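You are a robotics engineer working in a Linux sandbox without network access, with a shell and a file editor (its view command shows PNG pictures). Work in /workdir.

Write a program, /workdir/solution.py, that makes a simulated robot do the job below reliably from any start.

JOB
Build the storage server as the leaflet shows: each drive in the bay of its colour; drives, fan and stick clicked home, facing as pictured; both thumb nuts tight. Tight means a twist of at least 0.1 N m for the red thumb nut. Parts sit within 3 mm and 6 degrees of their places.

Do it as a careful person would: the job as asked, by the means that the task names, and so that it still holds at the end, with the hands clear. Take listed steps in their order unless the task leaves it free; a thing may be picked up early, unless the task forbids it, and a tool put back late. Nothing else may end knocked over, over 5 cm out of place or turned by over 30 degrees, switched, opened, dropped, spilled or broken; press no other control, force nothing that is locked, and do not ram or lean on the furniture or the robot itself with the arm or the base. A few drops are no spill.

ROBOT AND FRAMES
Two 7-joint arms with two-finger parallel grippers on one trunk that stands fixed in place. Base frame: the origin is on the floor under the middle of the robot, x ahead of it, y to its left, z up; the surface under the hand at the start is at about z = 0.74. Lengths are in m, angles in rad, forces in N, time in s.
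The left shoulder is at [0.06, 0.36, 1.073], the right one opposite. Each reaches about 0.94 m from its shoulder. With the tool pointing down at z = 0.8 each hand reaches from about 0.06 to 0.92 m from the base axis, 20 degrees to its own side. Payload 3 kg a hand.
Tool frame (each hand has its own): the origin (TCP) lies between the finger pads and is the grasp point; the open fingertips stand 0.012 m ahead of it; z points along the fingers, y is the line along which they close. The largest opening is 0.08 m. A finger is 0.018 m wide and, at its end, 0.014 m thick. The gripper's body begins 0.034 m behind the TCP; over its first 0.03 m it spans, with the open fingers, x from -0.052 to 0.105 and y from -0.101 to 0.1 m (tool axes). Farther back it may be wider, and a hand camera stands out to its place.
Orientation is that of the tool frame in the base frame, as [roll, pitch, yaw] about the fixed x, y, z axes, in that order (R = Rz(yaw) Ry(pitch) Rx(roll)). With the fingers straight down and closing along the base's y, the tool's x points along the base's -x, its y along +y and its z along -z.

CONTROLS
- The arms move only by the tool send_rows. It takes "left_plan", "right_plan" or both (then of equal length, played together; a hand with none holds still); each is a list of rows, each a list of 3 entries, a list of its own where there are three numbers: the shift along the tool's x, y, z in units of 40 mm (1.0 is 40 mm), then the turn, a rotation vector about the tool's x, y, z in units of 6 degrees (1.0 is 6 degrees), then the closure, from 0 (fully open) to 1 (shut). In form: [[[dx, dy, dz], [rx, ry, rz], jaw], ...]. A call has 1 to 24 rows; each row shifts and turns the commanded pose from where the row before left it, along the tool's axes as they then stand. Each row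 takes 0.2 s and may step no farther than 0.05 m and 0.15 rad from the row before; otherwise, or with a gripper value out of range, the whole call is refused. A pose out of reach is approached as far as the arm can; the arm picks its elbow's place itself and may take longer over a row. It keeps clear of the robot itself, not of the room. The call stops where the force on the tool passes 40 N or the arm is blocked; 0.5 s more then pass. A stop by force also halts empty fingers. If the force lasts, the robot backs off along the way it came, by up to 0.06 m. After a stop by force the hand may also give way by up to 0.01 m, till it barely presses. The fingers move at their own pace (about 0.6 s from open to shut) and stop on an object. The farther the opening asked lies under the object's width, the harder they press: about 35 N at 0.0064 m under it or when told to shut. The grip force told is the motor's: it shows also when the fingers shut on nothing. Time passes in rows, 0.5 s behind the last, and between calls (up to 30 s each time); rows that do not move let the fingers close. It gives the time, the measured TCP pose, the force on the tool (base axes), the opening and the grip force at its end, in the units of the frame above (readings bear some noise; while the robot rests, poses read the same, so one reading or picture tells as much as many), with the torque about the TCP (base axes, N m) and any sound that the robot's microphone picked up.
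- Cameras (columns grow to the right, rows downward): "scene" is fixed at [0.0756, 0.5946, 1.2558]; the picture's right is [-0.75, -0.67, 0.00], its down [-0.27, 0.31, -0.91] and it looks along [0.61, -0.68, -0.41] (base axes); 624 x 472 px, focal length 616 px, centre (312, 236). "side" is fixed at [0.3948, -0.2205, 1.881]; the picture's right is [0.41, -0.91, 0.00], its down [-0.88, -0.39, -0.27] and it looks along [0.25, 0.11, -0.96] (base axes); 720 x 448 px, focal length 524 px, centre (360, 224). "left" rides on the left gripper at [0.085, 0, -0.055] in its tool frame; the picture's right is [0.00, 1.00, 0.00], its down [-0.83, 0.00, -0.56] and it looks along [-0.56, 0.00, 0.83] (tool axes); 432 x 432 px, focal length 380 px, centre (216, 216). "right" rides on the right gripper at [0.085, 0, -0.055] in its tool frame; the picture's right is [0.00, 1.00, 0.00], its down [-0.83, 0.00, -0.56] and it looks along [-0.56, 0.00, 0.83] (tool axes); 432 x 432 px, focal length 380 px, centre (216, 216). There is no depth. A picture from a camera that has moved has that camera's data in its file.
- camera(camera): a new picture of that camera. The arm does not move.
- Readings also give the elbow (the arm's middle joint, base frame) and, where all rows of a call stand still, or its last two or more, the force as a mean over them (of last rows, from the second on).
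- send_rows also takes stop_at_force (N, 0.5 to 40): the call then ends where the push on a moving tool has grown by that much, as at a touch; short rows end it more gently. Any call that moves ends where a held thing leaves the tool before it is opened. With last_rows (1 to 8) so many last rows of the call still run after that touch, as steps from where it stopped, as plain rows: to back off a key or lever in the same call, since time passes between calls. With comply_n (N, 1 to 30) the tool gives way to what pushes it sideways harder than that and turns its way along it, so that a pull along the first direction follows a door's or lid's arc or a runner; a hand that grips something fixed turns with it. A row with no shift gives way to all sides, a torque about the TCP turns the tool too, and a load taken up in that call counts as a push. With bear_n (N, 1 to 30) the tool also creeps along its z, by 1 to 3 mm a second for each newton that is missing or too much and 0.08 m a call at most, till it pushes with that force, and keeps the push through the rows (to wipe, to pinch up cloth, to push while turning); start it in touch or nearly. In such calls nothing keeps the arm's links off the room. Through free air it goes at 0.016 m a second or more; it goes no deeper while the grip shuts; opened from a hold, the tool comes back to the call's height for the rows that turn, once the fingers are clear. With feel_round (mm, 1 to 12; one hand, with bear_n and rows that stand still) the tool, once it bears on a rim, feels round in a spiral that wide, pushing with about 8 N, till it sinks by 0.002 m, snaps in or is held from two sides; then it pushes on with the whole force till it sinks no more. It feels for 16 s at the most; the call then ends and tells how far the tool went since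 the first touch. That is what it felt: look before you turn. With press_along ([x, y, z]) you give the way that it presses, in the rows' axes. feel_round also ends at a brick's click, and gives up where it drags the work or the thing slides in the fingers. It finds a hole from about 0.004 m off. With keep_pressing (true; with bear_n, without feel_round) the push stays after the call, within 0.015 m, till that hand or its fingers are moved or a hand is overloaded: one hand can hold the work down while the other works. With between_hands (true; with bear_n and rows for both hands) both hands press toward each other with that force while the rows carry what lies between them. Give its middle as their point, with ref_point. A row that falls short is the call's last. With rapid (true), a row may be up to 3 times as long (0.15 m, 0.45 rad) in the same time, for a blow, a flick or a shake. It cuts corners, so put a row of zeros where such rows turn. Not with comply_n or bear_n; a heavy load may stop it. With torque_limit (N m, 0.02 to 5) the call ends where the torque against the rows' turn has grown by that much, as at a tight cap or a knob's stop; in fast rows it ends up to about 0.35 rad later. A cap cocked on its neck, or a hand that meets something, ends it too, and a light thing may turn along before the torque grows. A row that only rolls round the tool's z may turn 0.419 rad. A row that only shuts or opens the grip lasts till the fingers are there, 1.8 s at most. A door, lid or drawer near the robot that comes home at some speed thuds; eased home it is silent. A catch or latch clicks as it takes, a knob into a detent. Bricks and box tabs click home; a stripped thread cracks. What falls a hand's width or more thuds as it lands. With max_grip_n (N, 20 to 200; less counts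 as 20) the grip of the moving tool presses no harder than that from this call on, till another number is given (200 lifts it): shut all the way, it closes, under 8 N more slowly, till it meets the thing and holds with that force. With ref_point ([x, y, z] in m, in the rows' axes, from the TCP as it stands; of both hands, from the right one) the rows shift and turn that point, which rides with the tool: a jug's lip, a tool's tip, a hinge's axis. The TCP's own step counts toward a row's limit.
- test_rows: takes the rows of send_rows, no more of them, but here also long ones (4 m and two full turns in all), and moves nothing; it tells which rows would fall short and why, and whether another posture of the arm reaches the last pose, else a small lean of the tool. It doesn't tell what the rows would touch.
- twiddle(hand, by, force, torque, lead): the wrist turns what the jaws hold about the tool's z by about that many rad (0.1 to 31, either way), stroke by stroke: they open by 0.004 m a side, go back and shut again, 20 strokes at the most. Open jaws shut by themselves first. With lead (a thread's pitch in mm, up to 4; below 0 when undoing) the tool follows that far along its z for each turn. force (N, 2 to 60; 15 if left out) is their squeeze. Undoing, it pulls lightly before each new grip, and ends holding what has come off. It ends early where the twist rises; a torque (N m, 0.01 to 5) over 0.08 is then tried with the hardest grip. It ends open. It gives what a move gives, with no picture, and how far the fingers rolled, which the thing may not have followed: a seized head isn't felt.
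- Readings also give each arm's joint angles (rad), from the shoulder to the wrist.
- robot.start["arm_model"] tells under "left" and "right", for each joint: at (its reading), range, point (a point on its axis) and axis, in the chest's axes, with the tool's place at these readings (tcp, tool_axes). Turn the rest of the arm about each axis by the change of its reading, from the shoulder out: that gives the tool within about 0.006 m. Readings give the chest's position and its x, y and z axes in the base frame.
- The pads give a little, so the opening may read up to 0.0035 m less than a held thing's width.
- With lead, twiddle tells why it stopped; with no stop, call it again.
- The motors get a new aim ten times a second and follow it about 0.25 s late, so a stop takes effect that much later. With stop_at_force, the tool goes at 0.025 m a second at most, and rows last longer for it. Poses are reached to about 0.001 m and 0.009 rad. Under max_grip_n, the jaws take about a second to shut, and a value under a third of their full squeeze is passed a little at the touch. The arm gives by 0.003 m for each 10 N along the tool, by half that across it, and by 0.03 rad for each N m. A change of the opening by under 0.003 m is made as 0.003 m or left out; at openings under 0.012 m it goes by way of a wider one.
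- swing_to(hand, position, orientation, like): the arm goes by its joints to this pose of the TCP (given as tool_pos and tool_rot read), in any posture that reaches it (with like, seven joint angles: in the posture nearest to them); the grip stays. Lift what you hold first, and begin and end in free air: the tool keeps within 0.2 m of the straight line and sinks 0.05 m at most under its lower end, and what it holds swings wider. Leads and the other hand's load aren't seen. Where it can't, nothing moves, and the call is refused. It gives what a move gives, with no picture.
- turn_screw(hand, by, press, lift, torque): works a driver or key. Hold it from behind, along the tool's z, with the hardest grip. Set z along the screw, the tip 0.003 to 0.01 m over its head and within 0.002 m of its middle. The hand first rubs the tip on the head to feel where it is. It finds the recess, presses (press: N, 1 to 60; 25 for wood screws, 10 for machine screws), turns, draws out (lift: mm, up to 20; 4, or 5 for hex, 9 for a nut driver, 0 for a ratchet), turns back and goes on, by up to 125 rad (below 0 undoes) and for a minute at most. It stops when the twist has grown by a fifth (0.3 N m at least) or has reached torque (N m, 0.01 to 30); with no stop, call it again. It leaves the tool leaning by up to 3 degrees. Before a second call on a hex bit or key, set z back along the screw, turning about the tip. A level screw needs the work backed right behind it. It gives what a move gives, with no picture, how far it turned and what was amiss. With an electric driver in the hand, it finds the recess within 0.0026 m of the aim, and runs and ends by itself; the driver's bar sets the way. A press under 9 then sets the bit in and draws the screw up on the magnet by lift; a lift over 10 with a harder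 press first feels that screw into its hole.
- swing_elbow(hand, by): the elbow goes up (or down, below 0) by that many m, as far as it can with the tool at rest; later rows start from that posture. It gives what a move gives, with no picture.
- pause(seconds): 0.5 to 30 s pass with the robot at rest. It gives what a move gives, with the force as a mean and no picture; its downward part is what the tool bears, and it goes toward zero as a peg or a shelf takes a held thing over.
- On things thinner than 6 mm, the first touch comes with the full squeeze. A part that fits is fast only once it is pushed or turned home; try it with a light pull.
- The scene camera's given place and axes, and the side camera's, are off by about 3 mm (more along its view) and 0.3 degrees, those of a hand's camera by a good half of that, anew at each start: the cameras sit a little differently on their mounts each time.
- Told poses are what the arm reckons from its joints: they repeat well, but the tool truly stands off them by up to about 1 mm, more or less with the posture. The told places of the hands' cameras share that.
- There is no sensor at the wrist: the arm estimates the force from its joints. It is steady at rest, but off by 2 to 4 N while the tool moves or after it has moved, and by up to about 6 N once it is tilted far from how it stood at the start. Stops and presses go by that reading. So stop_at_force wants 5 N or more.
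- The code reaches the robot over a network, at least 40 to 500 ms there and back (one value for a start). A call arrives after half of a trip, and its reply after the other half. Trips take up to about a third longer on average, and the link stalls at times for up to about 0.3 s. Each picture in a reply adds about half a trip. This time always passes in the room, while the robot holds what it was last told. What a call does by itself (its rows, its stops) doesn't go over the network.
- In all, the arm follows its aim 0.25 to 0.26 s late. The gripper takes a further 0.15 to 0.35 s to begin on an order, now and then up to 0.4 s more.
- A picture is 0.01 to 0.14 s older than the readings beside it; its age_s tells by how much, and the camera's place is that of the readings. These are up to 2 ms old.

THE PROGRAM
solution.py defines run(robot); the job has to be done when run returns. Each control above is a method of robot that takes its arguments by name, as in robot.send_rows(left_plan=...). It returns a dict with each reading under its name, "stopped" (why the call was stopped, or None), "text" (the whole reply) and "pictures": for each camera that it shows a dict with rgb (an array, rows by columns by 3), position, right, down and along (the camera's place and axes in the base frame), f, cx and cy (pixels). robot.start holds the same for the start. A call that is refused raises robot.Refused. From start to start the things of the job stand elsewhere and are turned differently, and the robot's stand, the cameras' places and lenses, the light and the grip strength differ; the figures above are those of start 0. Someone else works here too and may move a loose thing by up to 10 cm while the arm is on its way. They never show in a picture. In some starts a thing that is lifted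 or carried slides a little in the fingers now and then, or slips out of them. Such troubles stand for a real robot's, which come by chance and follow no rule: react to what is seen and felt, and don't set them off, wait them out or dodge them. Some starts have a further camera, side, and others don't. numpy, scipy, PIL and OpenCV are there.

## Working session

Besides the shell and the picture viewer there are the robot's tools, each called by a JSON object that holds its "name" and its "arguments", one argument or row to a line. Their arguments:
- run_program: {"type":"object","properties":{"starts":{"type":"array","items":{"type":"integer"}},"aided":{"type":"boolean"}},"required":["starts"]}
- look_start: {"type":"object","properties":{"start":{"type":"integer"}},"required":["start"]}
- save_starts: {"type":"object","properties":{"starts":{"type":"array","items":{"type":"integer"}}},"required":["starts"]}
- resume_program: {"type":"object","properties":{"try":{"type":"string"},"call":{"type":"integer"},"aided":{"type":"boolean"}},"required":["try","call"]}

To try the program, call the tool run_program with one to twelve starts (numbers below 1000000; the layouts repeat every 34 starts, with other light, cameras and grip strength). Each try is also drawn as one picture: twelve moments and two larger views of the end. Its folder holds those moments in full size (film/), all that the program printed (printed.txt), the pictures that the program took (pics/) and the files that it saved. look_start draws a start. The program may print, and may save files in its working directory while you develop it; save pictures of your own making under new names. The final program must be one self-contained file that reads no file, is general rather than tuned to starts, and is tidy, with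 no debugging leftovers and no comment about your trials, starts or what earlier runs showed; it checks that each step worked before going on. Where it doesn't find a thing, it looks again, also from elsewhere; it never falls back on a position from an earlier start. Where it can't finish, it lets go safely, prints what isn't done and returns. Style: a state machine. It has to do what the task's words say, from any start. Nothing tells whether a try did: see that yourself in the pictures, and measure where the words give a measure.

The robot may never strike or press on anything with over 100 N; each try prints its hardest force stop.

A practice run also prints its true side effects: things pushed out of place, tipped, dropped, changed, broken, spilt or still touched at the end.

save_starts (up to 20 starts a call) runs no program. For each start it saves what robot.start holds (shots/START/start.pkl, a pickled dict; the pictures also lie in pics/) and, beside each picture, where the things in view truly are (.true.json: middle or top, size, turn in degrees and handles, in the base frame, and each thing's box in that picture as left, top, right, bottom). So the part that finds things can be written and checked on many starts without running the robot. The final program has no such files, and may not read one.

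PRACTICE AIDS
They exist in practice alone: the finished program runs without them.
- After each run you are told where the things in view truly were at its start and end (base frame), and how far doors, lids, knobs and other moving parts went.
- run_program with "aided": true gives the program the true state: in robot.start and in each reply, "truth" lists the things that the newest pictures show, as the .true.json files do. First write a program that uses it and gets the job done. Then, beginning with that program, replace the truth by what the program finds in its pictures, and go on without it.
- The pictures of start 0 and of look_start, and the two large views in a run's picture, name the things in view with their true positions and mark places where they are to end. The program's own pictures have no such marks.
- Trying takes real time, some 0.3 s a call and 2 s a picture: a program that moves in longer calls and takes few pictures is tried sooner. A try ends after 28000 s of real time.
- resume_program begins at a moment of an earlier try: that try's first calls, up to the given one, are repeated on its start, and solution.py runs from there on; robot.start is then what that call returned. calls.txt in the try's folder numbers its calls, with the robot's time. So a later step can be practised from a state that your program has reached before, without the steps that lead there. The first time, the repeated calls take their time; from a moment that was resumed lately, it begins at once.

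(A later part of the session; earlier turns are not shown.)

{"name": "run_program", "arguments": {
  "starts": [1125,1126,1127,1128,1129,1130,1131,1132,1133,1134,1135,1137]
}}

```text
start 1125: the program ran to its end; ended at 1939 s after 529 calls; force stops 1, the hardest at 127 N; side effects: none; picture: runs/053_start1125/film.png
truly, at the start (base frame, m): server chassis middle [0.683, -0.07, 0.812], turned -92.0 degrees; dust filter middle [0.725, 0.195, 0.792], turned -90.0 degrees; clear side panel middle [0.586, -0.37, 0.795], turned -90.0 degrees; clear side panel middle [0.634, -0.37, 0.795], turned -90.0 degrees; server lid middle [0.785, -0.403, 0.754], turned -108.0 degrees; red taped drive middle [0.61, 0.161, 0.794], turned -90.0 degrees; yellow taped drive middle [0.61, 0.255, 0.794], turned -90.0 degrees; green taped drive middle [0.61, 0.114, 0.794], turned -90.0 degrees; blue taped drive middle [0.61, 0.208, 0.794], turned -90.0 degrees; server fan middle [0.843, 0.197, 0.752], turned -90.0 degrees; red thumb nut middle [0.836, -0.015, 0.747], turned 153.0 degrees; red thumb nut middle [0.548, 0.043, 0.747], turned 9.0 degrees; purple boot stick middle [0.71, 0.255, 0.765], turned -90.0 degrees
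truly, at the end (base frame, m): server chassis middle [0.606, -0.08, 0.812], turned -90.0 degrees; dust filter middle [0.62, 0.005, 0.816], turned -90.0 degrees; clear side panel middle [0.568, -0.08, 0.819], turned -90.0 degrees; clear side panel middle [0.671, -0.08, 0.819], turned -90.0 degrees; server lid middle [0.619, -0.08, 0.886], turned -90.0 degrees; red taped drive middle [0.62, -0.032, 0.82], turned -90.0 degrees; yellow taped drive middle [0.62, -0.064, 0.82], turned -90.0 degrees; green taped drive middle [0.619, -0.096, 0.82], turned -90.0 degrees; blue taped drive middle [0.619, -0.128, 0.82], turned -90.0 degrees; server fan middle [0.619, -0.167, 0.808], turned -90.0 degrees; red thumb nut middle [0.619, -0.197, 0.883], turned -41.0 degrees; red thumb nut middle [0.62, 0.037, 0.883], turned 4.0 degrees; purple boot stick middle [0.549, -0.165, 0.794], turned -90.0 degrees
truly, parts that move: shipping carton right flap turns from 0 (shut) to 200 (open) degrees: 150 at the start, 150 to 150 on the way, 150 at the end
CARRY: the yellow drive slipped out
CARRY: the dust filter slipped out
CHECK: the boot stick is not home
CHOOSE: no way to take the boot stick
PICK: the left hand met something on its way down
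CHOOSE: no way to take the boot stick
CHOOSE: no way to take the boot stick
Not done: boot stick

start 1126: the program ran to its end; ended at 1387 s after 374 calls; force stops 0; side effects: none; picture: runs/053_start1126/film.png
truly, at the start (base frame, m): server chassis middle [0.719, -0.184, 0.812], turned 101.0 degrees; dust filter middle [0.725, 0.095, 0.792], turned -90.0 degrees; clear side panel middle [0.586, -0.47, 0.795], turned -90.0 degrees; clear side panel middle [0.634, -0.47, 0.795], turned -90.0 degrees; server lid middle [0.756, -0.487, 0.754], turned 83.0 degrees; red taped drive middle [0.61, 0.061, 0.794], turned -90.0 degrees; yellow taped drive middle [0.61, 0.155, 0.794], turned -90.0 degrees; green taped drive middle [0.61, 0.014, 0.794], turned -90.0 degrees; blue taped drive middle [0.61, 0.108, 0.794], turned -90.0 degrees; server fan middle [0.84, 0.027, 0.752], turned 35.0 degrees; red thumb nut middle [0.563, -0.103, 0.747], turned 97.0 degrees; red thumb nut middle [0.557, -0.208, 0.747], turned 96.0 degrees; purple boot stick middle [0.71, 0.155, 0.765], turned -90.0 degrees
truly, at the end (base frame, m): server chassis middle [0.601, -0.18, 0.812], turned -95.0 degrees; dust filter middle [0.623, -0.096, 0.818], turned -95.0 degrees; clear side panel middle [0.562, -0.177, 0.819], turned -95.0 degrees; clear side panel middle [0.667, -0.185, 0.819], turned -95.0 degrees; server lid middle [0.615, -0.18, 0.886], turned 85.0 degrees; red taped drive middle [0.618, -0.133, 0.82], turned -95.0 degrees; yellow taped drive middle [0.616, -0.165, 0.82], turned -95.0 degrees; green taped drive middle [0.613, -0.197, 0.82], turned -94.0 degrees; blue taped drive middle [0.611, -0.229, 0.82], turned -95.0 degrees; server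 fan middle [0.608, -0.267, 0.808], turned -95.0 degrees; red thumb nut middle [0.605, -0.297, 0.883], turned 83.0 degrees; red thumb nut middle [0.624, -0.064, 0.883], turned 71.0 degrees; purple boot stick middle [0.529, -0.259, 0.789], turned -95.0 degrees
CARRY: the lid slipped out
The server is built.

start 1127: the program ran to its end; ended at 1374 s after 371 calls; force stops 0; side effects: none; picture: runs/053_start1127/film.png
truly, at the start (base frame, m): server chassis middle [0.754, -0.11, 0.812], turned -90.0 degrees; dust filter middle [0.775, 0.145, 0.792], turned -90.0 degrees; clear side panel middle [0.636, -0.42, 0.795], turned -90.0 degrees; clear side panel middle [0.684, -0.42, 0.795], turned -90.0 degrees; server lid middle [0.914, -0.437, 0.754], turned 178.0 degrees; red taped drive middle [0.66, 0.111, 0.794], turned -90.0 degrees; yellow taped drive middle [0.66, 0.205, 0.794], turned -90.0 degrees; green taped drive middle [0.66, 0.064, 0.794], turned -90.0 degrees; blue taped drive middle [0.66, 0.158, 0.794], turned -90.0 degrees; server fan middle [0.86, 0.242, 0.755], turned 27.0 degrees; red thumb nut middle [0.62, -0.025, 0.747], turned -156.0 degrees; red thumb nut middle [0.897, -0.12, 0.747], turned -46.0 degrees; purple boot stick middle [0.76, 0.205, 0.765], turned -90.0 degrees
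truly, at the end (base frame, m): server chassis middle [0.653, -0.127, 0.812], turned -90.0 degrees; dust filter middle [0.667, -0.041, 0.816], turned -90.0 degrees; clear side panel middle [0.616, -0.127, 0.819], turned -90.0 degrees; clear side panel middle [0.719, -0.126, 0.819], turned -90.0 degrees; server lid middle [0.668, -0.128, 0.886], turned 90.0 degrees; red taped drive middle [0.667, -0.079, 0.82], turned -90.0 degrees; yellow taped drive middle [0.667, -0.111, 0.82], turned -90.0 degrees; green taped drive middle [0.667, -0.143, 0.82], turned -90.0 degrees; blue taped drive middle [0.668, -0.175, 0.82], turned -90.0 degrees; server fan middle [0.668, -0.214, 0.808], turned -90.0 degrees; red thumb nut middle [0.667, -0.01, 0.883], turned -162.0 degrees; red thumb nut middle [0.668, -0.244, 0.883], turned -176.0 degrees; purple boot stick middle [0.589, -0.213, 0.789], turned -88.0 degrees
truly, parts that move: shipping carton right flap turns from 0 (shut) to 200 (open) degrees: 150 at the start, 150 to 150 on the way, 150 at the end
CARRY: the right hand did not arrive: stopped in row 15 (right hand): the held thing left the tool; the commanded pose is now the measured one
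INSERT: the boot stick did not reach its place
The server is built.

start 1128: the program ran to its end; ended at 1326 s after 356 calls; force stops 0; side effects: none; picture: runs/053_start1128/film.png
truly, at the start (base frame, m): server chassis middle [0.684, 0.045, 0.812], turned -90.0 degrees; dust filter middle [0.725, 0.295, 0.792], turned -90.0 degrees; clear side panel middle [0.586, -0.27, 0.795], turned -90.0 degrees; clear side panel middle [0.634, -0.27, 0.795], turned -90.0 degrees; server lid middle [0.806, -0.32, 0.754], turned -25.0 degrees; red taped drive middle [0.61, 0.261, 0.794], turned -90.0 degrees; yellow taped drive middle [0.61, 0.355, 0.794], turned -90.0 degrees; green taped drive middle [0.61, 0.214, 0.794], turned -90.0 degrees; blue taped drive middle [0.61, 0.308, 0.794], turned -90.0 degrees; server fan middle [0.788, 0.385, 0.756], turned 37.0 degrees; red thumb nut middle [0.668, -0.121, 0.747], turned 130.0 degrees; red thumb nut middle [0.828, 0.137, 0.747], turned -39.0 degrees; purple boot stick middle [0.71, 0.355, 0.765], turned -90.0 degrees
truly, at the end (base frame, m): server chassis middle [0.603, 0.022, 0.812], turned -91.0 degrees; dust filter middle [0.618, 0.106, 0.816], turned -92.0 degrees; clear side panel middle [0.562, 0.022, 0.819], turned -91.0 degrees; clear side panel middle [0.669, 0.02, 0.819], turned -91.0 degrees; server lid middle [0.617, 0.022, 0.886], turned -91.0 degrees; red taped drive middle [0.618, 0.069, 0.82], turned -91.0 degrees; yellow taped drive middle [0.617, 0.037, 0.82], turned -91.0 degrees; green taped drive middle [0.616, 0.005, 0.82], turned -91.0 degrees; blue taped drive middle [0.615, -0.027, 0.82], turned -91.0 degrees; server fan middle [0.614, -0.066, 0.808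], turned -91.0 degrees; red thumb nut middle [0.614, -0.096, 0.883], turned 108.0 degrees; red thumb nut middle [0.619, 0.138, 0.883], turned -55.0 degrees; purple boot stick middle [0.536, -0.062, 0.79], turned -91.0 degrees
INSERT: the fan did not reach its place
The server is built.

start 1129: the program ran to its end; ended at 1301 s after 360 calls; force stops 0; side effects: none; picture: runs/053_start1129/film.png
truly, at the start (base frame, m): server chassis middle [0.729, -0.085, 0.812], turned 110.0 degrees; dust filter middle [0.725, 0.195, 0.792], turned -90.0 degrees; clear side panel middle [0.586, -0.37, 0.795], turned -90.0 degrees; clear side panel middle [0.634, -0.37, 0.795], turned -90.0 degrees; server lid middle [0.825, -0.466, 0.754], turned -27.0 degrees; red taped drive middle [0.61, 0.161, 0.794], turned -90.0 degrees; yellow taped drive middle [0.61, 0.255, 0.794], turned -90.0 degrees; green taped drive middle [0.61, 0.114, 0.794], turned -90.0 degrees; blue taped drive middle [0.61, 0.208, 0.794], turned -90.0 degrees; server fan middle [0.841, 0.346, 0.752], turned 177.0 degrees; red thumb nut middle [0.556, 0.047, 0.747], turned -138.0 degrees; red thumb nut middle [0.582, -0.015, 0.747], turned 72.0 degrees; purple boot stick middle [0.71, 0.255, 0.765], turned -90.0 degrees
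truly, at the end (base frame, m): server chassis middle [0.603, -0.08, 0.812], turned -93.0 degrees; dust filter middle [0.622, 0.004, 0.816], turned -93.0 degrees; clear side panel middle [0.562, -0.078, 0.819], turned -93.0 degrees; clear side panel middle [0.668, -0.084, 0.819], turned -93.0 degrees; server lid middle [0.617, -0.082, 0.886], turned -93.0 degrees; red taped drive middle [0.62, -0.033, 0.82], turned -93.0 degrees; yellow taped drive middle [0.618, -0.065, 0.82], turned -93.0 degrees; green taped drive middle [0.616, -0.097, 0.82], turned -93.0 degrees; blue taped drive middle [0.614, -0.129, 0.82], turned -93.0 degrees; server fan middle [0.612, -0.168, 0.808], turned -93.0 degrees; red thumb nut middle [0.624, 0.036, 0.883], turned -153.0 degrees; red thumb nut middle [0.61, -0.198, 0.883], turned -153.0 degrees; purple boot stick middle [0.534, -0.162, 0.789], turned -93.0 degrees
truly, parts that move: shipping carton right flap turns from 0 (shut) to 200 (open) degrees: 150 at the start, 150 to 150 on the way, 150 at the end
The server is built.

start 1130: the program ran to its end; ended at 1500 s after 375 calls; force stops 0; side effects: none; picture: runs/053_start1130/film.png
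truly, at the start (base frame, m): server chassis middle [0.714, 0.038, 0.812], turned -90.0 degrees; dust filter middle [0.725, 0.295, 0.792], turned -90.0 degrees; clear side panel middle [0.586, -0.27, 0.795], turned -90.0 degrees; clear side panel middle [0.634, -0.27, 0.795], turned -90.0 degrees; server lid middle [0.799, -0.352, 0.754], turned 105.0 degrees; red taped drive middle [0.61, 0.261, 0.794], turned -90.0 degrees; yellow taped drive middle [0.61, 0.355, 0.794], turned -90.0 degrees; green taped drive middle [0.61, 0.214, 0.794], turned -90.0 degrees; blue taped drive middle [0.61, 0.308, 0.794], turned -90.0 degrees; server fan middle [0.871, 0.115, 0.752], turned 146.0 degrees; red thumb nut middle [0.595, -0.01, 0.747], turned -95.0 degrees; red thumb nut middle [0.59, -0.114, 0.747], turned -36.0 degrees; purple boot stick middle [0.71, 0.355, 0.765], turned -90.0 degrees
truly, at the end (base frame, m): server chassis middle [0.6, 0.021, 0.812], turned -93.0 degrees; dust filter middle [0.618, 0.105, 0.816], turned -93.0 degrees; clear side panel middle [0.56, 0.023, 0.819], turned -93.0 degrees; clear side panel middle [0.666, 0.018, 0.819], turned -93.0 degrees; server lid middle [0.614, 0.02, 0.886], turned 87.0 degrees; red taped drive middle [0.616, 0.069, 0.82], turned -92.0 degrees; yellow taped drive middle [0.614, 0.037, 0.82], turned -93.0 degrees; green taped drive middle [0.613, 0.005, 0.82], turned -93.0 degrees; blue taped drive middle [0.611, -0.027, 0.82], turned -93.0 degrees; server fan middle [0.609, -0.066, 0.808], turned -93.0 degrees; red thumb nut middle [0.619, 0.137, 0.883], turned -106.0 degrees; red thumb nut middle [0.608, -0.096, 0.883], turned 1.0 degrees; purple boot stick middle [0.531, -0.061, 0.789], turned -92.0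 degrees
truly, parts that move: shipping carton right flap turns from 0 (shut) to 200 (open) degrees: 150 at the start, 150 to 150 on the way, 150 at the end
The server is built.

start 1131: the program ran to its end; ended at 553 s after 174 calls; force stops 1, the hardest at 44 N; side effects: wnas fan is still touched; picture: runs/053_start1131/film.png
truly, at the start (base frame, m): server chassis middle [0.723, -0.067, 0.812], turned -85.0 degrees; dust filter middle [0.775, 0.195, 0.792], turned -90.0 degrees; clear side panel middle [0.636, -0.37, 0.795], turned -90.0 degrees; clear side panel middle [0.684, -0.37, 0.795], turned -90.0 degrees; server lid middle [0.837, -0.424, 0.754], turned -101.0 degrees; red taped drive middle [0.66, 0.161, 0.794], turned -90.0 degrees; yellow taped drive middle [0.66, 0.255, 0.794], turned -90.0 degrees; green taped drive middle [0.66, 0.114, 0.794], turned -90.0 degrees; blue taped drive middle [0.66, 0.208, 0.794], turned -90.0 degrees; server fan middle [0.844, 0.324, 0.755], turned 48.0 degrees; red thumb nut middle [0.593, 0.005, 0.747], turned -170.0 degrees; red thumb nut middle [0.573, -0.397, 0.747], turned 11.0 degrees; purple boot stick middle [0.76, 0.255, 0.765], turned -90.0 degrees
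truly, at the end (base frame, m): server chassis middle [0.654, -0.078, 0.812], turned -89.0 degrees; dust filter middle [0.775, 0.195, 0.792], turned -90.0 degrees; clear side panel middle [0.636, -0.37, 0.795], turned -90.0 degrees; clear side panel middle [0.684, -0.37, 0.795], turned -90.0 degrees; server lid middle [0.837, -0.424, 0.754], turned -101.0 degrees; red taped drive middle [0.667, -0.03, 0.82], turned -89.0 degrees; yellow taped drive middle [0.667, -0.062, 0.82], turned -90.0 degrees; green taped drive middle [0.668, -0.094, 0.82], turned -89.0 degrees; blue taped drive middle [0.668, -0.126, 0.82], turned -89.0 degrees; server fan middle [0.677, 0.021, 1.033], turned 91.0 degrees; red thumb nut middle [0.707, 0.317, 0.747], turned -169.0 degrees; red thumb nut middle [0.573, -0.397, 0.747], turned 11.0 degrees; purple boot stick middle [0.76, 0.255, 0.765], turned -90.0 degrees; leaflet middle [1.053, -0.099, 0.873], turned -86.0 degrees
CARRY: the red drive slipped out
HAND_OVER: the left hand did not arrive: no free way
HAND_OVER: the right hand did not arrive: no free way
HAND_OVER: the right hand did not arrive: no free way
HAND_OVER: the right hand did not arrive: no free way
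HAND_OVER: the right hand did not arrive: no free way
HAND_OVER: the right hand did not arrive: no free way
HAND_OVER: the right hand did not arrive: no free way
HAND_OVER: the right hand did not arrive: no free way
HAND_OVER: the right hand did not arrive: no free way
HAND_OVER: the right hand did not arrive: no free way
CARRY: the left hand did not arrive: no free way
CARRY: the left hand did not arrive: no free way
CARRY: the left hand did not arrive: no free way
CARRY: the left hand did not arrive: no free way
CARRY: the left hand did not arrive: no free way
CARRY: the left hand did not arrive: no free way
Not done: fan, dust filter, side panel, side panel, lid, thumb nut, thumb nut, boot stick

start 1132: the program ran to its end; ended at 1075 s after 373 calls; force stops 13, the hardest at 44 N; side effects: none; picture: runs/053_start1132/film.png
truly, at the start (base frame, m): server chassis middle [0.75, -0.019, 0.812], turned -86.0 degrees; dust filter middle [0.725, 0.245, 0.792], turned -90.0 degrees; clear side panel middle [0.586, -0.32, 0.795], turned -90.0 degrees; clear side panel middle [0.634, -0.32, 0.795], turned -90.0 degrees; server lid middle [0.777, -0.313, 0.754], turned -87.0 degrees; red taped drive middle [0.61, 0.211, 0.794], turned -90.0 degrees; yellow taped drive middle [0.61, 0.305, 0.794], turned -90.0 degrees; green taped drive middle [0.61, 0.164, 0.794], turned -90.0 degrees; blue taped drive middle [0.61, 0.258, 0.794], turned -90.0 degrees; server fan middle [0.886, 0.351, 0.752], turned 80.0 degrees; red thumb nut middle [0.53, 0.214, 0.747], turned 121.0 degrees; red thumb nut middle [0.623, -0.029, 0.747], turned -173.0 degrees; purple boot stick middle [0.71, 0.305, 0.765], turned -90.0 degrees
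truly, at the end (base frame, m): server chassis middle [0.6, -0.025, 0.812], turned -89.0 degrees; dust filter middle [0.725, 0.245, 0.792], turned -90.0 degrees; clear side panel middle [0.586, -0.32, 0.795], turned -90.0 degrees; clear side panel middle [0.634, -0.32, 0.795], turned -90.0 degrees; server lid middle [0.777, -0.313, 0.754], turned -87.0 degrees; red taped drive middle [0.613, 0.023, 0.82], turned -89.0 degrees; yellow taped drive middle [0.613, -0.009, 0.82], turned -89.0 degrees; green taped drive middle [0.614, -0.041, 0.82], turned -89.0 degrees; blue taped drive middle [0.615, -0.073, 0.82], turned -89.0 degrees; server fan middle [0.615, -0.112, 0.808], turned -89.0 degrees; red thumb nut middle [0.53, 0.214, 0.747], turned 121.0 degrees; red thumb nut middle [0.698, -0.332, 0.747], turned -144.0 degrees; purple boot stick middle [0.71, 0.305, 0.765], turned -90.0 degrees
truly, parts that move: shipping carton right flap turns from 0 (shut) to 200 (open) degrees: 150 at the start, 150 to 150 on the way, 150 at the end
CHECK: the fan is not home
CHECK: the fan is not home
CHECK: the fan is not home
CHECK: the fan is not home
CHECK: the fan is not home
CHECK: the fan is not home
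Not done: fan, dust filter, side panel, side panel, lid, thumb nut, thumb nut, boot stick

start 1133: the program ran to its end; ended at 1241 s after 348 calls; force stops 0; side effects: none; picture: runs/053_start1133/film.png
truly, at the start (base frame, m): server chassis middle [0.733, -0.015, 0.812], turned -90.0 degrees; dust filter middle [0.725, 0.245, 0.792], turned -90.0 degrees; clear side panel middle [0.586, -0.32, 0.795], turned -90.0 degrees; clear side panel middle [0.634, -0.32, 0.795], turned -90.0 degrees; server lid middle [0.842, -0.426, 0.754], turned -179.0 degrees; red taped drive middle [0.61, 0.211, 0.794], turned -90.0 degrees; yellow taped drive middle [0.61, 0.305, 0.794], turned -90.0 degrees; green taped drive middle [0.61, 0.164, 0.794], turned -90.0 degrees; blue taped drive middle [0.61, 0.258, 0.794], turned -90.0 degrees; server fan middle [0.804, 0.354, 0.755], turned 42.0 degrees; red thumb nut middle [0.575, 0.111, 0.747], turned 55.0 degrees; red thumb nut middle [0.569, -0.115, 0.747], turned -176.0 degrees; purple boot stick middle [0.71, 0.305, 0.765], turned -90.0 degrees
truly, at the end (base frame, m): server chassis middle [0.605, -0.026, 0.812], turned -90.0 degrees; dust filter middle [0.619, 0.059, 0.816], turned -90.0 degrees; clear side panel middle [0.568, -0.027, 0.819], turned -90.0 degrees; clear side panel middle [0.674, -0.027, 0.819], turned -90.0 degrees; server lid middle [0.62, -0.027, 0.886], turned -90.0 degrees; red taped drive middle [0.619, 0.022, 0.82], turned -90.0 degrees; yellow taped drive middle [0.619, -0.01, 0.82], turned -90.0 degrees; green taped drive middle [0.619, -0.042, 0.82], turned -90.0 degrees; blue taped drive middle [0.619, -0.074, 0.82], turned -89.0 degrees; server fan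 middle [0.619, -0.113, 0.808], turned -90.0 degrees; red thumb nut middle [0.619, 0.091, 0.883], turned 36.0 degrees; red thumb nut middle [0.619, -0.143, 0.883], turned 166.0 degrees; purple boot stick middle [0.54, -0.111, 0.789], turned -90.0 degrees
truly, parts that move: shipping carton right flap turns from 0 (shut) to 200 (open) degrees: 150 at the start, 150 to 150 on the way, 150 at the end
The server is built.

start 1134: the program ran to its end; ended at 1232 s after 344 calls; force stops 2, the hardest at 41 N; side effects: none; picture: runs/053_start1134/film.png
truly, at the start (base frame, m): server chassis middle [0.717, -0.003, 0.812], turned 20.0 degrees; dust filter middle [0.725, 0.245, 0.792], turned -90.0 degrees; clear side panel middle [0.586, -0.32, 0.795], turned -90.0 degrees; clear side panel middle [0.634, -0.32, 0.795], turned -90.0 degrees; server lid middle [0.758, -0.386, 0.754], turned 86.0 degrees; red taped drive middle [0.61, 0.211, 0.794], turned -90.0 degrees; yellow taped drive middle [0.61, 0.305, 0.794], turned -90.0 degrees; green taped drive middle [0.61, 0.164, 0.794], turned -90.0 degrees; blue taped drive middle [0.61, 0.258, 0.794], turned -90.0 degrees; server fan middle [0.581, 0.381, 0.755], turned 90.0 degrees; red thumb nut middle [0.545, -0.264, 0.747], turned 103.0 degrees; red thumb nut middle [0.846, 0.209, 0.747], turned 89.0 degrees; purple boot stick middle [0.71, 0.305, 0.765], turned -90.0 degrees
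truly, at the end (base frame, m): server chassis middle [0.604, -0.029, 0.812], turned -89.0 degrees; dust filter middle [0.617, 0.056, 0.816], turned -89.0 degrees; clear side panel middle [0.567, -0.03, 0.819], turned -89.0 degrees; clear side panel middle [0.673, -0.028, 0.819], turned -89.0 degrees; server lid middle [0.618, -0.03, 0.886], turned 91.0 degrees; red taped drive middle [0.617, 0.019, 0.82], turned -89.0 degrees; yellow taped drive middle [0.618, -0.013, 0.82], turned -89.0 degrees; green taped drive middle [0.619, -0.045, 0.82], turned -89.0 degrees; blue taped drive middle [0.619, -0.077, 0.82], turned -89.0 degrees; server fan middle [0.62, -0.116, 0.808], turned -89.0 degrees; red thumb nut middle [0.621, -0.146, 0.883], turned 88.0 degrees; red thumb nut middle [0.616, 0.088, 0.883], turned 75.0 degrees; purple boot stick middle [0.542, -0.116, 0.789], turned -89.0 degrees
PICK: the right hand met something on its way down
The server is built.

start 1135: the program ran to its end; ended at 1301 s after 347 calls; force stops 0; side effects: none; picture: runs/053_start1135/film.png
truly, at the start (base frame, m): server chassis middle [0.759, -0.088, 0.812], turned -100.0 degrees; dust filter middle [0.725, 0.195, 0.792], turned -90.0 degrees; clear side panel middle [0.586, -0.37, 0.795], turned -90.0 degrees; clear side panel middle [0.634, -0.37, 0.795], turned -90.0 degrees; server lid middle [0.871, -0.4, 0.754], turned 0.0 degrees; red taped drive middle [0.61, 0.161, 0.794], turned -90.0 degrees; yellow taped drive middle [0.61, 0.255, 0.794], turned -90.0 degrees; green taped drive middle [0.61, 0.114, 0.794], turned -90.0 degrees; blue taped drive middle [0.61, 0.208, 0.794], turned -90.0 degrees; server fan middle [0.634, 0.341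, 0.752], turned 143.0 degrees; red thumb nut middle [0.827, 0.1, 0.747], turned 107.0 degrees; red thumb nut middle [0.581, -0.138, 0.747], turned -171.0 degrees; purple boot stick middle [0.71, 0.255, 0.765], turned -90.0 degrees; leaflet middle [0.998, -0.084, 0.873], turned -91.0 degrees
truly, at the end (base frame, m): server chassis middle [0.602, -0.079, 0.812], turned -92.0 degrees; dust filter middle [0.618, 0.005, 0.816], turned -92.0 degrees; clear side panel middle [0.564, -0.079, 0.819], turned -92.0 degrees; clear side panel middle [0.667, -0.081, 0.819], turned -92.0 degrees; server lid middle [0.616, -0.08, 0.886], turned -91.0 degrees; red taped drive middle [0.617, -0.032, 0.82], turned -92.0 degrees; yellow taped drive middle [0.616, -0.064, 0.82], turned -91.0 degrees; green taped drive middle [0.615, -0.096, 0.82], turned -92.0 degrees; blue taped drive middle [0.615, -0.128, 0.82], turned -92.0 degrees; server fan middle [0.614, -0.167, 0.808], turned -92.0 degrees; red thumb nut middle [0.619, 0.037, 0.883], turned 91.0 degrees; red thumb nut middle [0.613, -0.197, 0.883], turned -127.0 degrees; purple boot stick middle [0.534, -0.162, 0.789], turned -92.0 degrees
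truly, parts that move: shipping carton right flap turns from 0 (shut) to 200 (open) degrees: 150 at the start, 150 to 150 on the way, 150 at the end
The server is built.

start 1137: the program ran to its end; ended at 1573 s after 459 calls; force stops 2, the hardest at 42 N; side effects: none; picture: runs/053_start1137/film.png
truly, at the start (base frame, m): server chassis middle [0.737, -0.162, 0.812], turned -174.0 degrees; dust filter middle [0.725, 0.145, 0.792], turned -90.0 degrees; clear side panel middle [0.586, -0.42, 0.795], turned -90.0 degrees; clear side panel middle [0.634, -0.42, 0.795], turned -90.0 degrees; server lid middle [0.79, -0.422, 0.754], turned -103.0 degrees; red taped drive middle [0.61, 0.111, 0.794], turned -90.0 degrees; yellow taped drive middle [0.61, 0.205, 0.794], turned -90.0 degrees; green taped drive middle [0.61, 0.064, 0.794], turned -90.0 degrees; blue taped drive middle [0.61, 0.158, 0.794], turned -90.0 degrees; server fan middle [0.577, -0.016, 0.752], turned 173.0 degrees; red thumb nut middle [0.683, -0.008, 0.747], turned 12.0 degrees; red thumb nut middle [0.67, -0.37, 0.747], turned -161.0 degrees; purple boot stick middle [0.71, 0.205, 0.765], turned -90.0 degrees
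truly, at the end (base frame, m): server chassis middle [0.607, -0.128, 0.812], turned -94.0 degrees; dust filter middle [0.627, -0.044, 0.816], turned -94.0 degrees; clear side panel middle [0.568, -0.125, 0.819], turned -94.0 degrees; clear side panel middle [0.675, -0.134, 0.819], turned -94.0 degrees; server lid middle [0.621, -0.13, 0.886], turned -95.0 degrees; red taped drive middle [0.624, -0.081, 0.82], turned -94.0 degrees; yellow taped drive middle [0.622, -0.113, 0.82], turned -94.0 degrees; green taped drive middle [0.619, -0.145, 0.82], turned -95.0 degrees; blue taped drive middle [0.617, -0.177, 0.82], turned -94.0 degrees; server fan middle [0.614, -0.216, 0.808], turned -94.0 degrees; red thumb nut middle [0.63, -0.013, 0.883], turned -19.0 degrees; red thumb nut middle [0.611, -0.246, 0.883], turned -178.0 degrees; purple boot stick middle [0.746, 0.198, 0.748], turned 64.0 degrees
truly, parts that move: shipping carton right flap turns from 0 (shut) to 200 (open) degrees: 150 at the start, 150 to 150 on the way, 150 at the end
PICK: the right hand missed the fan
INSERT: the boot stick did not reach its place
INSERT: the boot stick did not reach its place
CARRY: the boot stick did not reach its place
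INSERT: the boot stick did not reach its place
INSERT: the boot stick did not reach its place
CARRY: the boot stick did not reach its place
CARRY: the boot stick did not reach its place
CARRY: the boot stick did not reach its place
CARRY: the boot stick did not reach its place
CARRY: the boot stick did not reach its place
CARRY: the boot stick did not reach its place
CARRY: the boot stick slipped out
Not done: boot stick
```

```bash
cd /workdir && sed -n '/^PICK boot/,$p' runs/053_start1125/log.txt | sed -e 's/; the commanded pose[^|]*//' | cut -c1-260 | head -75
```

```text
PICK boot stick
   #375 t1370 r 20  p[ 451.9 -500.5  380. ] F[-0.3  2.2  2. ] gap31.2/0 
   #376 t1375 l 24  p[617.8 340.6 257.3] F[-0.5 -3.9  0.3] gap38.1/0 
   #377 t1378 l 13  p[709.6 255.  190.3] F[ 0.7 -1.9  0.1] gap38.1/0 
   #378 picture left
      locate boot stick True [0.55] (712.1,254.3,4.2 h-89.7 l2.7) d[1.3 1.1 0. ][ 1.2 -1.   3.8] 0.1s
   #379 t1384 l 14 {'stop_at_force': 10} p[708.9 254.1  78.9] F[ 0.3 -3.8 -0.4] gap38.1/0 
   #380 picture left
      locate boot stick True [0.61] (710.5,254.3,4.2 h-88.9 l0.9) d[-0.1 -1.6 -0. ][-1.8 -0.4  0.8] 0.1s
   #381 t1388 l 7 {'stop_at_force': 10} p[709.7 255.5  39. ] F[ 0.4 -2.8 -0.2] gap38.1/0 
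   #382 t1389 l 2  p[709.7 255.7  39.1] F[ 0.  -2.9 -0.5] gap18.0/19 
   #383 t1391 l 7 {'stop_at_force': 25} p[709.4 255.8  51.3] F[-0.7 -2.9 -0.6] gap18.0/18 
CARRY boot stick
   #384 t1397 l 24  p[544.9 112.7  76.8] F[ 1.1 -2.  -0.1] gap18.0/19 
   #385 t1402 l 24  p[ 535.3 -153.5   88.7] F[ 0.7 -2.9 -0.2] gap18.0/19 
   #386 t1404 l 4  p[ 525.2 -166.5  117.9] F[ 1.  -1.7 -1.4] gap18.0/19 
   #387 picture left
      gauge boot stick 0.59  (524.5,-167.1,79.4 h-90.2 l0.0) d[-0.  -2.  -3.7][-0.1 -0.   0. ] 0.1s
      refine chassis 0.84  (620.0,-79.9,0.4 h-90.1 l0.3) d[-0.4  0.3 -0.3][-0.  -0.2  0.2] 0.0s
   #388 t1407 l 7 {'stop_at_force': 8} p[ 541.6 -164.5   80.4] F[ 0.9 -2.3  0.7] gap18.0/19 
INSERT boot stick
   #389 t1409 l 11 {'stop_at_force': 9} p[ 544.  -164.5   71.8] F[-1.4  0.3  1.2] gap17.7/18 stopped in row 8 (left hand): the force on the tool passed its limit at 127 N (the readings are from after the stop)
   #390 t1413 l 18 {'stop_at_force': 34} p[ 542.  -166.    72.3] F[-2.4  4.6 26.8] gap17.7/19 
   #391 t1415 l 2  p[ 542.5 -166.4   71.8] F[ 0.5 -2.7  0.1] gap21.6/0 
   #392 t1418 l 11  p[ 539.7 -167.3  176.4] F[-0.1 -4.1 -1.2] gap21.6/0 
PRESS boot stick
   #393 t1419 l 2  p[ 541.2 -164.7  190.1] F[ 0.5 -2.3 -0.5] gap0.0/19 
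   #394 t1424 l 11 {'stop_at_force': 8} p[ 541.7 -164.5   91. ] F[-1.3 -1.3  1.2] gap0.0/19 
   #395 t1430 l 24 {'stop_at_force': 34} p[ 540.7 -164.7   72.6] F[-0.8 -1.4  6.2] gap0.0/19 
   #396 t1430 l 1 {'stop_at_force': 34} p[ 540.9 -164.7   72.6] F[-1.8 -1.6  7.2] gap0.0/19 
   #397 t1432 l 4 {'stop_at_force': 40} p[ 541.3 -164.7   72.2] F[-3.2  0.9 13.5] gap0.0/19 
   #398 t1435 l 11  p[ 541.6 -165.4  183. ] F[ 1.  -3.5 -0.2] gap0.0/19 
CHECK boot stick
   #399 picture left
      refine chassis 0.73  (619.9,-80.0,0.3 h-90.1 l0.3) d[ 0.1 -0.1 -0.1][-0.1 -0.2  0. ] 0.2s
      locate boot stick False [0.08, 0.0, 0.0, 0.0, 0.05, 0.0, 0.04, 0.14, 0.14, 0.2] (540.6,-164.8,28.1 h-90.1 l0.3) d[0. 0. 0.][0. 0. 0.] 1.3s
PRESS boot stick
   #400 t1437 l 2  p[ 541.2 -164.3  190. ] F[ 0.8 -4.3 -0.5] gap0.0/19 
   #401 t1442 l 11 {'stop_at_force': 8} p[ 540.6 -165.3   91.2] F[-0.1 -3.1  0.6] gap0.0/19 
   #402 t1448 l 24 {'stop_at_force': 34} p[ 541.4 -164.5   72.7] F[-2.4 -1.8  4.6] gap0.0/19 
   #403 t1448 l 1 {'stop_at_force': 34} p[ 541.2 -164.9   72. ] F[-4.3 -0.4  5.8] gap0.0/18 
   #404 t1450 l 4 {'stop_at_force': 40} p[ 540.5 -165.    71.5] F[-4.2 -1.1 10.3] gap0.0/19 
   #405 t1453 l 11  p[ 543.2 -164.5  185.4] F[ 0.8 -2.7  0.4] gap0.0/19 
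CHECK boot stick
   #406 picture left
      refine chassis 0.73  (619.8,-80.2,0.2 h-90.1 l0.3) d[ 0.2 -0.1 -0. ][ 0.  -0.1 -0. ] 0.1s
      locate boot stick False [0.08, 0.0, 0.0, 0.0, 0.0, 0.0, 0.0, 0.12, 0.16, 0.18] (540.5,-165.0,28.1 h-90.1 l0.3) d[0. 0. 0.][0. 0. 0.] 0.7s
TROUBLE the boot stick is not home
RECOVER boot stick
CHOOSE 
SURVEY 
   #407 t1458 l 19  p[548.  302.5 460.1] F[-0.4 -3.9 -0.3] gap79.8/0 
   #408 picture left
   #409 t1464 l 24  p[485.8 427.7 409.3] F[ 0.3 -3.1  0. ] gap79.8/0 
   #410 t1467 l 14  p[449.6 500.5 379.9] F[-0.1 -2.1 -0.4] gap79.8/0 
   #411 t1469 l swing_to {'position': [0.4496, 0.5005, 1.1199], 'orientation': [3.136, -0.002, -3.14], 'like': [-0.3438856129471999, -0.4425231294651297, 0.0002651213105723715, 2.396587971231487, -0.006368734986050822, 1.1874898463643153, -0.33968811023745993]
   #412 t1475 l 24  p[512.  209.8 432.3] F[-1.  -3.5 -1.1] gap79.8/0 
   #413 t1478 l 14  p[548.4  39.8 462.7] F[ 0.2 -1.7  1.2] gap79.8/0 
   #414 picture left
   #415 t1484 l 24  p[484.8 331.  409.3] F[-0.3 -3.5 -0.1] gap79.8/0 
   #416 t1487 l 14  p[447.3 501.  378.4] F[ 1.  -3.6 -0.9] gap79.8/0 
   #417 t1493 r 24  p[ 512.1 -310.3  430.7] F[-0.6  1.5  2.3] gap80.1/0 
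   #418 t1496 r 14  p[ 547.5 -199.7  461. ] F[-1.8  0.   1. ] gap80.1/0 
   #419 picture right
   #420 t1499 r 8  p[ 578.1 -414.4  460.5] F[-0.9  1.9  2.5] gap80.1/0 
   #421 picture right
      locate boot stick True [0.2, 0.0, 0.05, 0.02, 0.42, 0.28, 0.28, 0.0, 0.21, 0.18] (549.5,-165.0,28.2 h-24.5 l0.1) d[0.1 9.1 0. ][-0.1  0.3 65.6] 5.0s
CHOOSE 
DRAG boot stick
   #422 t1516 r 24  p[ 490.1 -472.7  404.8] F[0.3 0.4 2.3] gap80.1/0 
   #423 t1519 r 11  p[ 450.1 -500.1  379.7] F[-0.5  2.1  1.4] gap80.1/0 
   #424 t1525 l 24  p[509.2  91.  262.8] F[ 0.1 -2.2  0. ] gap0.0/19 
   #425 t1529 l 15  p[ 547.6 -165.2  189.3] F[-0.4 -3.5  1.1] gap0.0/19 
   #426 t1540 l 24 {'stop_at_force': 8} p[ 546.1 -166.1   91.6] F[-1.4 -3.4 -0.2] gap0.0/19 
   #427 t1543 l 9 {'stop_at_force': 6} p[ 546.7 -166.    77.6] F[ 0.1 -3.   0.2] gap0.0/18 
```

```bash
cd /workdir && sed -n '/^PICK boot/,$p' runs/053_start1137/log.txt | sed -e 's/stopped in row.*line[^|]*/STOP/' -e 's/; the commanded pose[^|]*//' | cut -c1-150 | head -78
```

```text
PICK boot stick
   #363 t1328 l 21  p[710.8 205.8 190. ] F[-2.   1.2 -1.8] gap38.0/0 
   #364 picture left
      locate boot stick True [0.58] (711.0,205.5,4.1 h-90.9 l0.4) d[ 0.5 -0.  -0. ][ 1.4 -0.4  4.2] 0.1s
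   #365 t1334 l 14 {'stop_at_force': 10} p[709.7 204.8  79.2] F[-0.3 -0.2 -0.7] gap38.0/0 
   #366 picture left
      locate boot stick True [0.6] (711.7,205.0,4.1 h-89.8 l1.1) d[0.4 0.7 0. ][ 1.3 -0.6  1.1] 0.1s
   #367 t1337 l 7 {'stop_at_force': 10} p[710.8 205.8  39.2] F[-0.6  0.4 -1. ] gap38.0/0 
   #368 t1338 l 2  p[709.8 205.4  39.3] F[-0.2 -0.5  0.1] gap17.9/31 
   #369 t1340 l 7 {'stop_at_force': 25} p[709.5 204.9  51.2] F[-0.9  0.5 -0.9] gap17.5/28 
CARRY boot stick
   #370 t1346 l 24  p[552.   50.7  77.1] F[-0.6  0.7 -0.5] gap17.5/28 
   #371 t1351 l 24  p[ 533.7 -195.9  104. ] F[-0.3 -0.4 -0.6] gap17.5/28 
   #372 t1353 l 3  p[ 523.8 -206.4  120.4] F[-0.2  0.4 -1.4] gap17.3/28 
   #373 picture left
      gauge boot stick 0.46  (526.4,-205.5,86.1 h-94.1 l1.7) d[-0.6 -0.3  0.7][-2.1 -0.1  0.2] 0.1s
      refine chassis 0.8  (622.1,-129.7,1.3 h-94.6 l0.1) d[ 0.  -0.1 -0.1][-0.1  0.   0.1] 0.0s
   #374 t1356 l 6 {'stop_at_force': 8} p[ 532.5 -209.6   78.3] F[ 0.1 -1.  -0.7] gap17.3/29 
INSERT boot stick
   #375 t1358 l 11 {'stop_at_force': 9} p[ 533.7 -208.5   75.5] F[-2.5 -0.1 -1.5] gap17.5/28 STOP
   #376 t1359 l 2  p[ 534.7 -207.9   81. ] F[-1.9 -0.1 -0.1] gap17.5/28 
   #377 t1361 l 13 {'stop_at_force': 9} p[ 532.8 -208.7   74.6] F[ 0.1  0.6 -0.8] gap17.5/28 STOP
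   #378 t1362 l 2  p[ 533.1 -208.7   79.6] F[ 0.4  0.4 -1.9] gap17.5/28 
   #379 t1364 l 12 {'stop_at_force': 9} p[ 535.  -208.9   78.9] F[-0.3  0.2 -0.9] gap17.5/28 STOP
   #380 t1365 l 2  p[ 535.2 -209.    83.4] F[-0.8  1.4 -1.1] gap17.5/28 
   #381 t1368 l 14 {'stop_at_force': 9} p[ 534.1 -209.1   77.9] F[-1.6  1.8 -1. ] gap17.5/28 STOP
   #382 t1369 l 2  p[ 534.2 -210.4   82.7] F[-0.1  0.2 -2.2] gap17.5/28 
   #383 t1371 l 13 {'stop_at_force': 9} p[ 534.1 -206.4   78.9] F[-0.6  0.4 -2.4] gap17.5/28 STOP
TROUBLE the boot stick did not reach its place
RECOVER boot stick
   #384 t1374 l 12  p[ 534.4 -206.3  209.1] F[-1.1  0.6 -1.7] gap17.5/28 
CHOOSE 
   plan boot stick seat left cost0.00 tool(534.4,-206.3,209.1 h-4.8 l35.0) goal(536.6,-208.1,29.5 h-94.6 l0.1)  0.1s
CARRY boot stick
   #385 t1379 l 10 {'stop_at_force': 12} p[ 520.1 -207.4  120.2] F[ 0.   0.7 -1.2] gap17.5/29 
   #386 picture left
      gauge boot stick 0.48  (524.0,-206.2,87.9 h-94.8 l0.0) d[-0.4  0.6  2.1][-0.1  0.5 -0.2] 0.1s
      refine chassis 0.81  (621.6,-129.7,1.3 h-94.6 l0.1) d[ 0.1 -0.5 -0.1][-0.  0. -0.] 0.0s
   #387 t1383 l 7 {'stop_at_force': 8} p[ 532.8 -209.1   78. ] F[-0.1  0.7  4.2] gap17.5/28 
INSERT boot stick
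   #388 t1385 l 12 {'stop_at_force': 9} p[ 533.  -208.8   73.8] F[-0.5  1.  -2.4] gap17.5/28 STOP
   #389 t1386 l 2  p[ 533.  -208.7   79.1] F[-1.9  1.5 -1.2] gap17.5/28 
   #390 t1388 l 13 {'stop_at_force': 9} p[ 531.7 -210.2   78.4] F[-0.2  1.5 -1.3] gap17.5/28 STOP
   #391 t1389 l 2  p[ 531.5 -210.4   83.3] F[-0.1  1.  -2.2] gap17.5/28 
   #392 t1391 l 15 {'stop_at_force': 9} p[ 534.  -208.4   75.4] F[-0.6  0.9 -0.7] gap17.5/28 STOP
   #393 t1392 l 2  p[ 534.6 -206.2   80.7] F[-0.1  0.9 -2.3] gap17.5/28 
   #394 t1394 l 13 {'stop_at_force': 9} p[ 534.9 -210.4   78.7] F[-0.8  1.  -1.9] gap17.5/28 STOP
   #395 t1395 l 2  p[ 534.2 -210.6   82.8] F[-0.6 -0.7 -0.2] gap17.5/28 
   #396 t1398 l 14 {'stop_at_force': 9} p[ 531.4 -207.5   79. ] F[-0.5  0.8 -1.1] gap17.5/28 STOP
TROUBLE the boot stick did not reach its place
RECOVER boot stick
   #397 t1401 l 12  p[ 531.3 -207.6  207.1] F[-0.4  0.9 -1.7] gap17.5/28 
CHOOSE 
   plan boot stick seat left cost0.00 tool(531.3,-207.6,207.1 h-3.6 l35.1) goal(536.1,-208.1,29.4 h-94.6 l0.1)  0.2s
CARRY boot stick
   #398 t1406 l 10 {'stop_at_force': 12} p[ 519.9 -207.3  118.1] F[-0.2  0.3 -2.3] gap17.5/28 
   #399 picture left
      gauge boot stick 0.47  (523.8,-206.5,86.4 h-94.7 l0.0) d[0.  0.1 0.6][-0.  -0.1  0.1] 0.1s
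      refine chassis 0.77  (621.6,-129.6,1.5 h-94.6 l0.1) d[-0.1  0.   0.2][-0.  0.  0.] 0.1s
   #400 t1409 l 7 {'stop_at_force': 8} p[ 531.6 -208.7   80. ] F[-1.2  0.5 -0.3] gap17.3/28 STOP
TROUBLE the boot stick did not reach its place
RECOVER boot stick
   #401 t1412 l 12  p[ 532.2 -207.8  206.9] F[ 0.2  1.4 -1.4] gap17.3/28 
CHOOSE 
   plan boot stick seat left cost0.00 tool(532.2,-207.8,206.9 h-4.4 l34.8) goal(536.1,-208.0,29.6 h-94.6 l0.1)  0.1s
CARRY boot stick
   #402 t1417 l 10 {'stop_at_force': 12} p[ 518.8 -208.3  117.6] F[-0.8  1.1 -2.2] gap17.3/28 
   #403 picture left
      gauge boot stick 0.48  (523.0,-207.3,84.2 h-94.8 l0.0) d[ 0.1 -0.3 -1.6][-0.  -0.1 -0.1] 0.1s
      refine chassis 0.78  (622.0,-129.8,1.3 h-94.6 l0.1) d[ 0.2  0.4 -0.1][ 0.1 -0.   0. ] 0.1s
   #404 t1421 l 7 {'stop_at_force': 8} p[ 531.9 -208.5   77.9] F[-1.2  2.3  2.8] gap17.5/28 
INSERT boot stick
   #405 t1422 l 12 {'stop_at_force': 9} p[ 533.  -208.8   75.3] F[-4.   3.7 -0.5] gap17.5/28 STOP
   #406 t1424 l 2  p[ 534.2 -209.1   80.9] F[-0.2  1.5 -1.4] gap17.5/28 
   #407 t1426 l 13 {'stop_at_force': 9} p[ 531.1 -210.9   79.8] F[-0.4  1.8 -1. ] gap17.5/28 STOP
   #408 t1426 l 2  p[ 531.1 -210.8   84.5] F[-1.2  1.3 -1.9] gap17.5/28 
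   #409 t1429 l 15 {'stop_at_force': 9} p[ 535.5 -207.    79.5] F[-1.9  1.2  1.2] gap17.5/28 STOP
   #410 t1430 l 2  p[ 535.7 -206.9   84.5] F[-2.3  1.9 -2.2] gap17.5/28 
```

```bash
cd /workdir && for r in 1126 1127 1128 1129 1130 1133 1134 1135; do echo == $r; sed -n '/^CARRY boot/,$p' runs/053_start$r/log.txt | sed -e 's/stopped in row.*line[^|]*/STOP/' -e 's/; the commanded pose[^|]*//' | grep "gauge\|force': \(9\|34\|40\)" | cut -c1-125; done
```

```text
== 1126
      gauge boot stick 0.61  (510.8,-258.4,85.2 h-94.9 l3.6) d[ 0.  -3.4 -0.7][-3.7 -0.   0. ] 0.1s
   #366 t1365 l 11 {'stop_at_force': 9} p[ 528.4 -259.1   68.5] F[-4.6  5.9 -0.9] gap17.9/30 STOP
   #367 t1369 l 16 {'stop_at_force': 34} p[ 529.  -259.2   63.2] F[-10.7  14.4  15.1] gap17.9/29 heard: snap
== 1127
      gauge boot stick 0.49  (575.2,-214.0,84.0 h-89.9 l1.6) d[-0.2  0.2  0.5][-1.5  0.2 -0.2] 0.1s
   #346 t1310 l 11 {'stop_at_force': 9} p[ 586.8 -213.7   69.5] F[-0.4  0.2  2.3] gap17.9/24 STOP
   #348 t1313 l 9 {'stop_at_force': 9} p[ 585.4 -213.4   69.7] F[-0.2  1.4 -0.6] gap17.9/24 STOP
   #350 t1316 l 10 {'stop_at_force': 9} p[ 588.9 -213.8   73.4] F[-0.9  1.2  0.1] gap17.9/24 STOP
   #352 t1320 l 11 {'stop_at_force': 9} p[ 586.9 -215.2   73.1] F[-0.2  1.3  1.5] gap17.9/24 STOP
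   #354 t1323 l 11 {'stop_at_force': 9} p[ 586.7 -212.7   70.5] F[-0.1  0.3  2.1] gap17.9/24 STOP
      gauge boot stick 0.51  (573.2,-213.4,82.1 h-90.3 l0.0) d[ 0.3  0.3 -2.6][-0.8 -0.3 -0.4] 0.1s
   #359 t1338 l 11 {'stop_at_force': 9} p[ 586.3 -213.2   69.7] F[-0.7  0.4 -0.6] gap17.9/23 STOP
   #360 t1342 l 16 {'stop_at_force': 34} p[ 586.3 -213.7   67.5] F[-2.6  5.6 20.7] gap17.9/24 
   #365 t1358 l 24 {'stop_at_force': 34} p[ 589.2 -214.2   85.1] F[-3.8  6.3 25.8] gap0.0/24 heard: snap
== 1128
      gauge boot stick 0.64  (521.0,-60.6,99.3 h-91.3 l0.0) d[ 0.  -0.1 -2.9][ 0.  0. -0.] 0.1s
   #348 t1302 l 11 {'stop_at_force': 9} p[536.7 -60.6  68.4] F[-1.5 -1.9 -1.2] gap18.2/21 STOP
   #349 t1305 l 14 {'stop_at_force': 34} p[536.7 -60.8  64.1] F[-4.5  5.8 13.1] gap18.2/21 heard: snap
== 1129
      gauge boot stick 0.56  (519.3,-162.1,86.4 h-92.8 l0.0) d[ 0.1 -1.2 -0.5][-1.4 -0.1  0. ] 0.1s
   #352 t1277 l 11 {'stop_at_force': 9} p[ 531.8 -162.5   67.1] F[ 1.7  1.9 -0.9] gap17.9/29 STOP
   #353 t1281 l 16 {'stop_at_force': 34} p[ 531.5 -162.2   62.2] F[-2.   5.5 16.9] gap17.9/29 heard: snap
== 1130
      gauge boot stick 0.65  (517.6,-61.1,123.8 h-92.6 l0.9) d[ 0.  -2.1 -1.1][-1.3  0.   0. ] 0.2s
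   #365 t1472 l 11 {'stop_at_force': 9} p[532.3 -60.3  72.1] F[-1.8  2.5  2.4] gap18.1/18 STOP
   #367 t1476 l 10 {'stop_at_force': 9} p[530.7 -60.4  68.1] F[ 0.2 -0.1  1.5] gap18.1/18 STOP
   #368 t1479 l 15 {'stop_at_force': 34} p[530.5 -60.8  62.9] F[-2.1  4.8 19.1] gap18.1/18 heard: snap
== 1133
      gauge boot stick 0.62  (523.9,-110.4,85.6 h-90.2 l1.3) d[ 0.3 -0.6 -0.1][-1.4 -0.3 -0.1] 0.1s
   #340 t1220 l 11 {'stop_at_force': 9} p[ 539.5 -111.4   68.4] F[1.4 0.4 0.8] gap17.9/22 STOP
   #341 t1224 l 16 {'stop_at_force': 34} p[ 539.7 -111.6   63.2] F[-0.8  2.3 16.5] gap17.9/23 heard: snap
== 1134
      gauge boot stick 0.59  (525.6,-114.5,83.1 h-88.8 l0.0) d[-0.1 -1.1 -0.4][-1.1  0.2 -0. ] 0.1s
   #327 t1190 l 11 {'stop_at_force': 9} p[ 541.5 -114.5   72. ] F[ 2.2 -0.4 -0.7] gap17.9/29 STOP
   #329 t1193 l 10 {'stop_at_force': 9} p[ 538.9 -115.    73. ] F[ 0.4 -0.2  0.2] gap17.9/29 STOP
   #331 t1197 l 11 {'stop_at_force': 9} p[ 542.2 -115.3   68.3] F[0.6 0.7 0.3] gap17.9/29 STOP
   #332 t1201 l 17 {'stop_at_force': 34} p[ 542.3 -115.4   64.9] F[-1.7  4.7 19.2] gap17.9/29 
   #337 t1216 l 24 {'stop_at_force': 34} p[ 543.2 -115.8   84.7] F[-1.3  3.9 24.9] gap0.0/28 heard: snap
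   #338 t1217 l 1 {'stop_at_force': 34} p[ 543.2 -115.7   84.7] F[-1.2  4.6 26.8] gap0.0/28 
== 1135
      gauge boot stick 0.54  (521.3,-163.4,84.3 h-91.2 l0.0) d[0.  0.1 0.4][-1.2  0.2  0.1] 0.1s
   #339 t1276 l 11 {'stop_at_force': 9} p[ 534.  -162.5   69.9] F[-1.2 -1.5  0.2] gap17.9/27 STOP
   #340 t1280 l 18 {'stop_at_force': 34} p[ 534.  -162.3   63.8] F[-1.3  1.9 20. ] gap17.9/27 heard: snap
```

```bash
cd /workdir && cat ov.py | head -50; cat tmp/show.py
```

```text
"""ov.py RUN N[,N..] name [scale] : overlay of the believed pose after that picture"""
from dev import *
def getview(run,n):
    d=load(f'runs/{run}/v{int(n):03d}.pkl'); v=View(d['pic'],d['camera'],Boxes(*d['blockers'])); v.rgb=d['pic']['rgb']; v.d=d; return v
class _R:
    class Refused(Exception): pass
def world(d):
    r=_R(); r.start=load('shots/0/start.pkl'); w=World(Link(r))
    for t,(n,p,l) in zip(w.things,d['things']): t.local,t.lost=p,l
    return w
if __name__=='__main__':
    ims=[]
    for n in sys.argv[2].split(','):
        v=getview(sys.argv[1],n); w=world(v.d)
        names=sys.argv[3].split(',') if len(sys.argv)>3 else []
        items=[(t.shape,t.pose) for t in w.things if not t.lost and any(k in t.name for k in names)]
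        ims.append(overlay(v,items,float(sys.argv[4]) if len(sys.argv)>4 else 2))
    mont(ims,min(len(ims),int(sys.argv[5]) if len(sys.argv)>5 else 2),"tmp/a.png")
"""show.py RUN N:x0,y0,x1,y1 ... : crops"""
from ov import *
ims=[]
for a in sys.argv[2:]:
    n,_,box=a.partition(':'); v=getview(sys.argv[1],n)
    x0,y0,x1,y1=map(int,box.split(',')) if box else (0,0,432,432)
    ims.append(crop(v.rgb,x0,y0,x1,y1,520/(x1-x0),0.8))
mont(ims,min(len(ims),2),'tmp/a.png')
```

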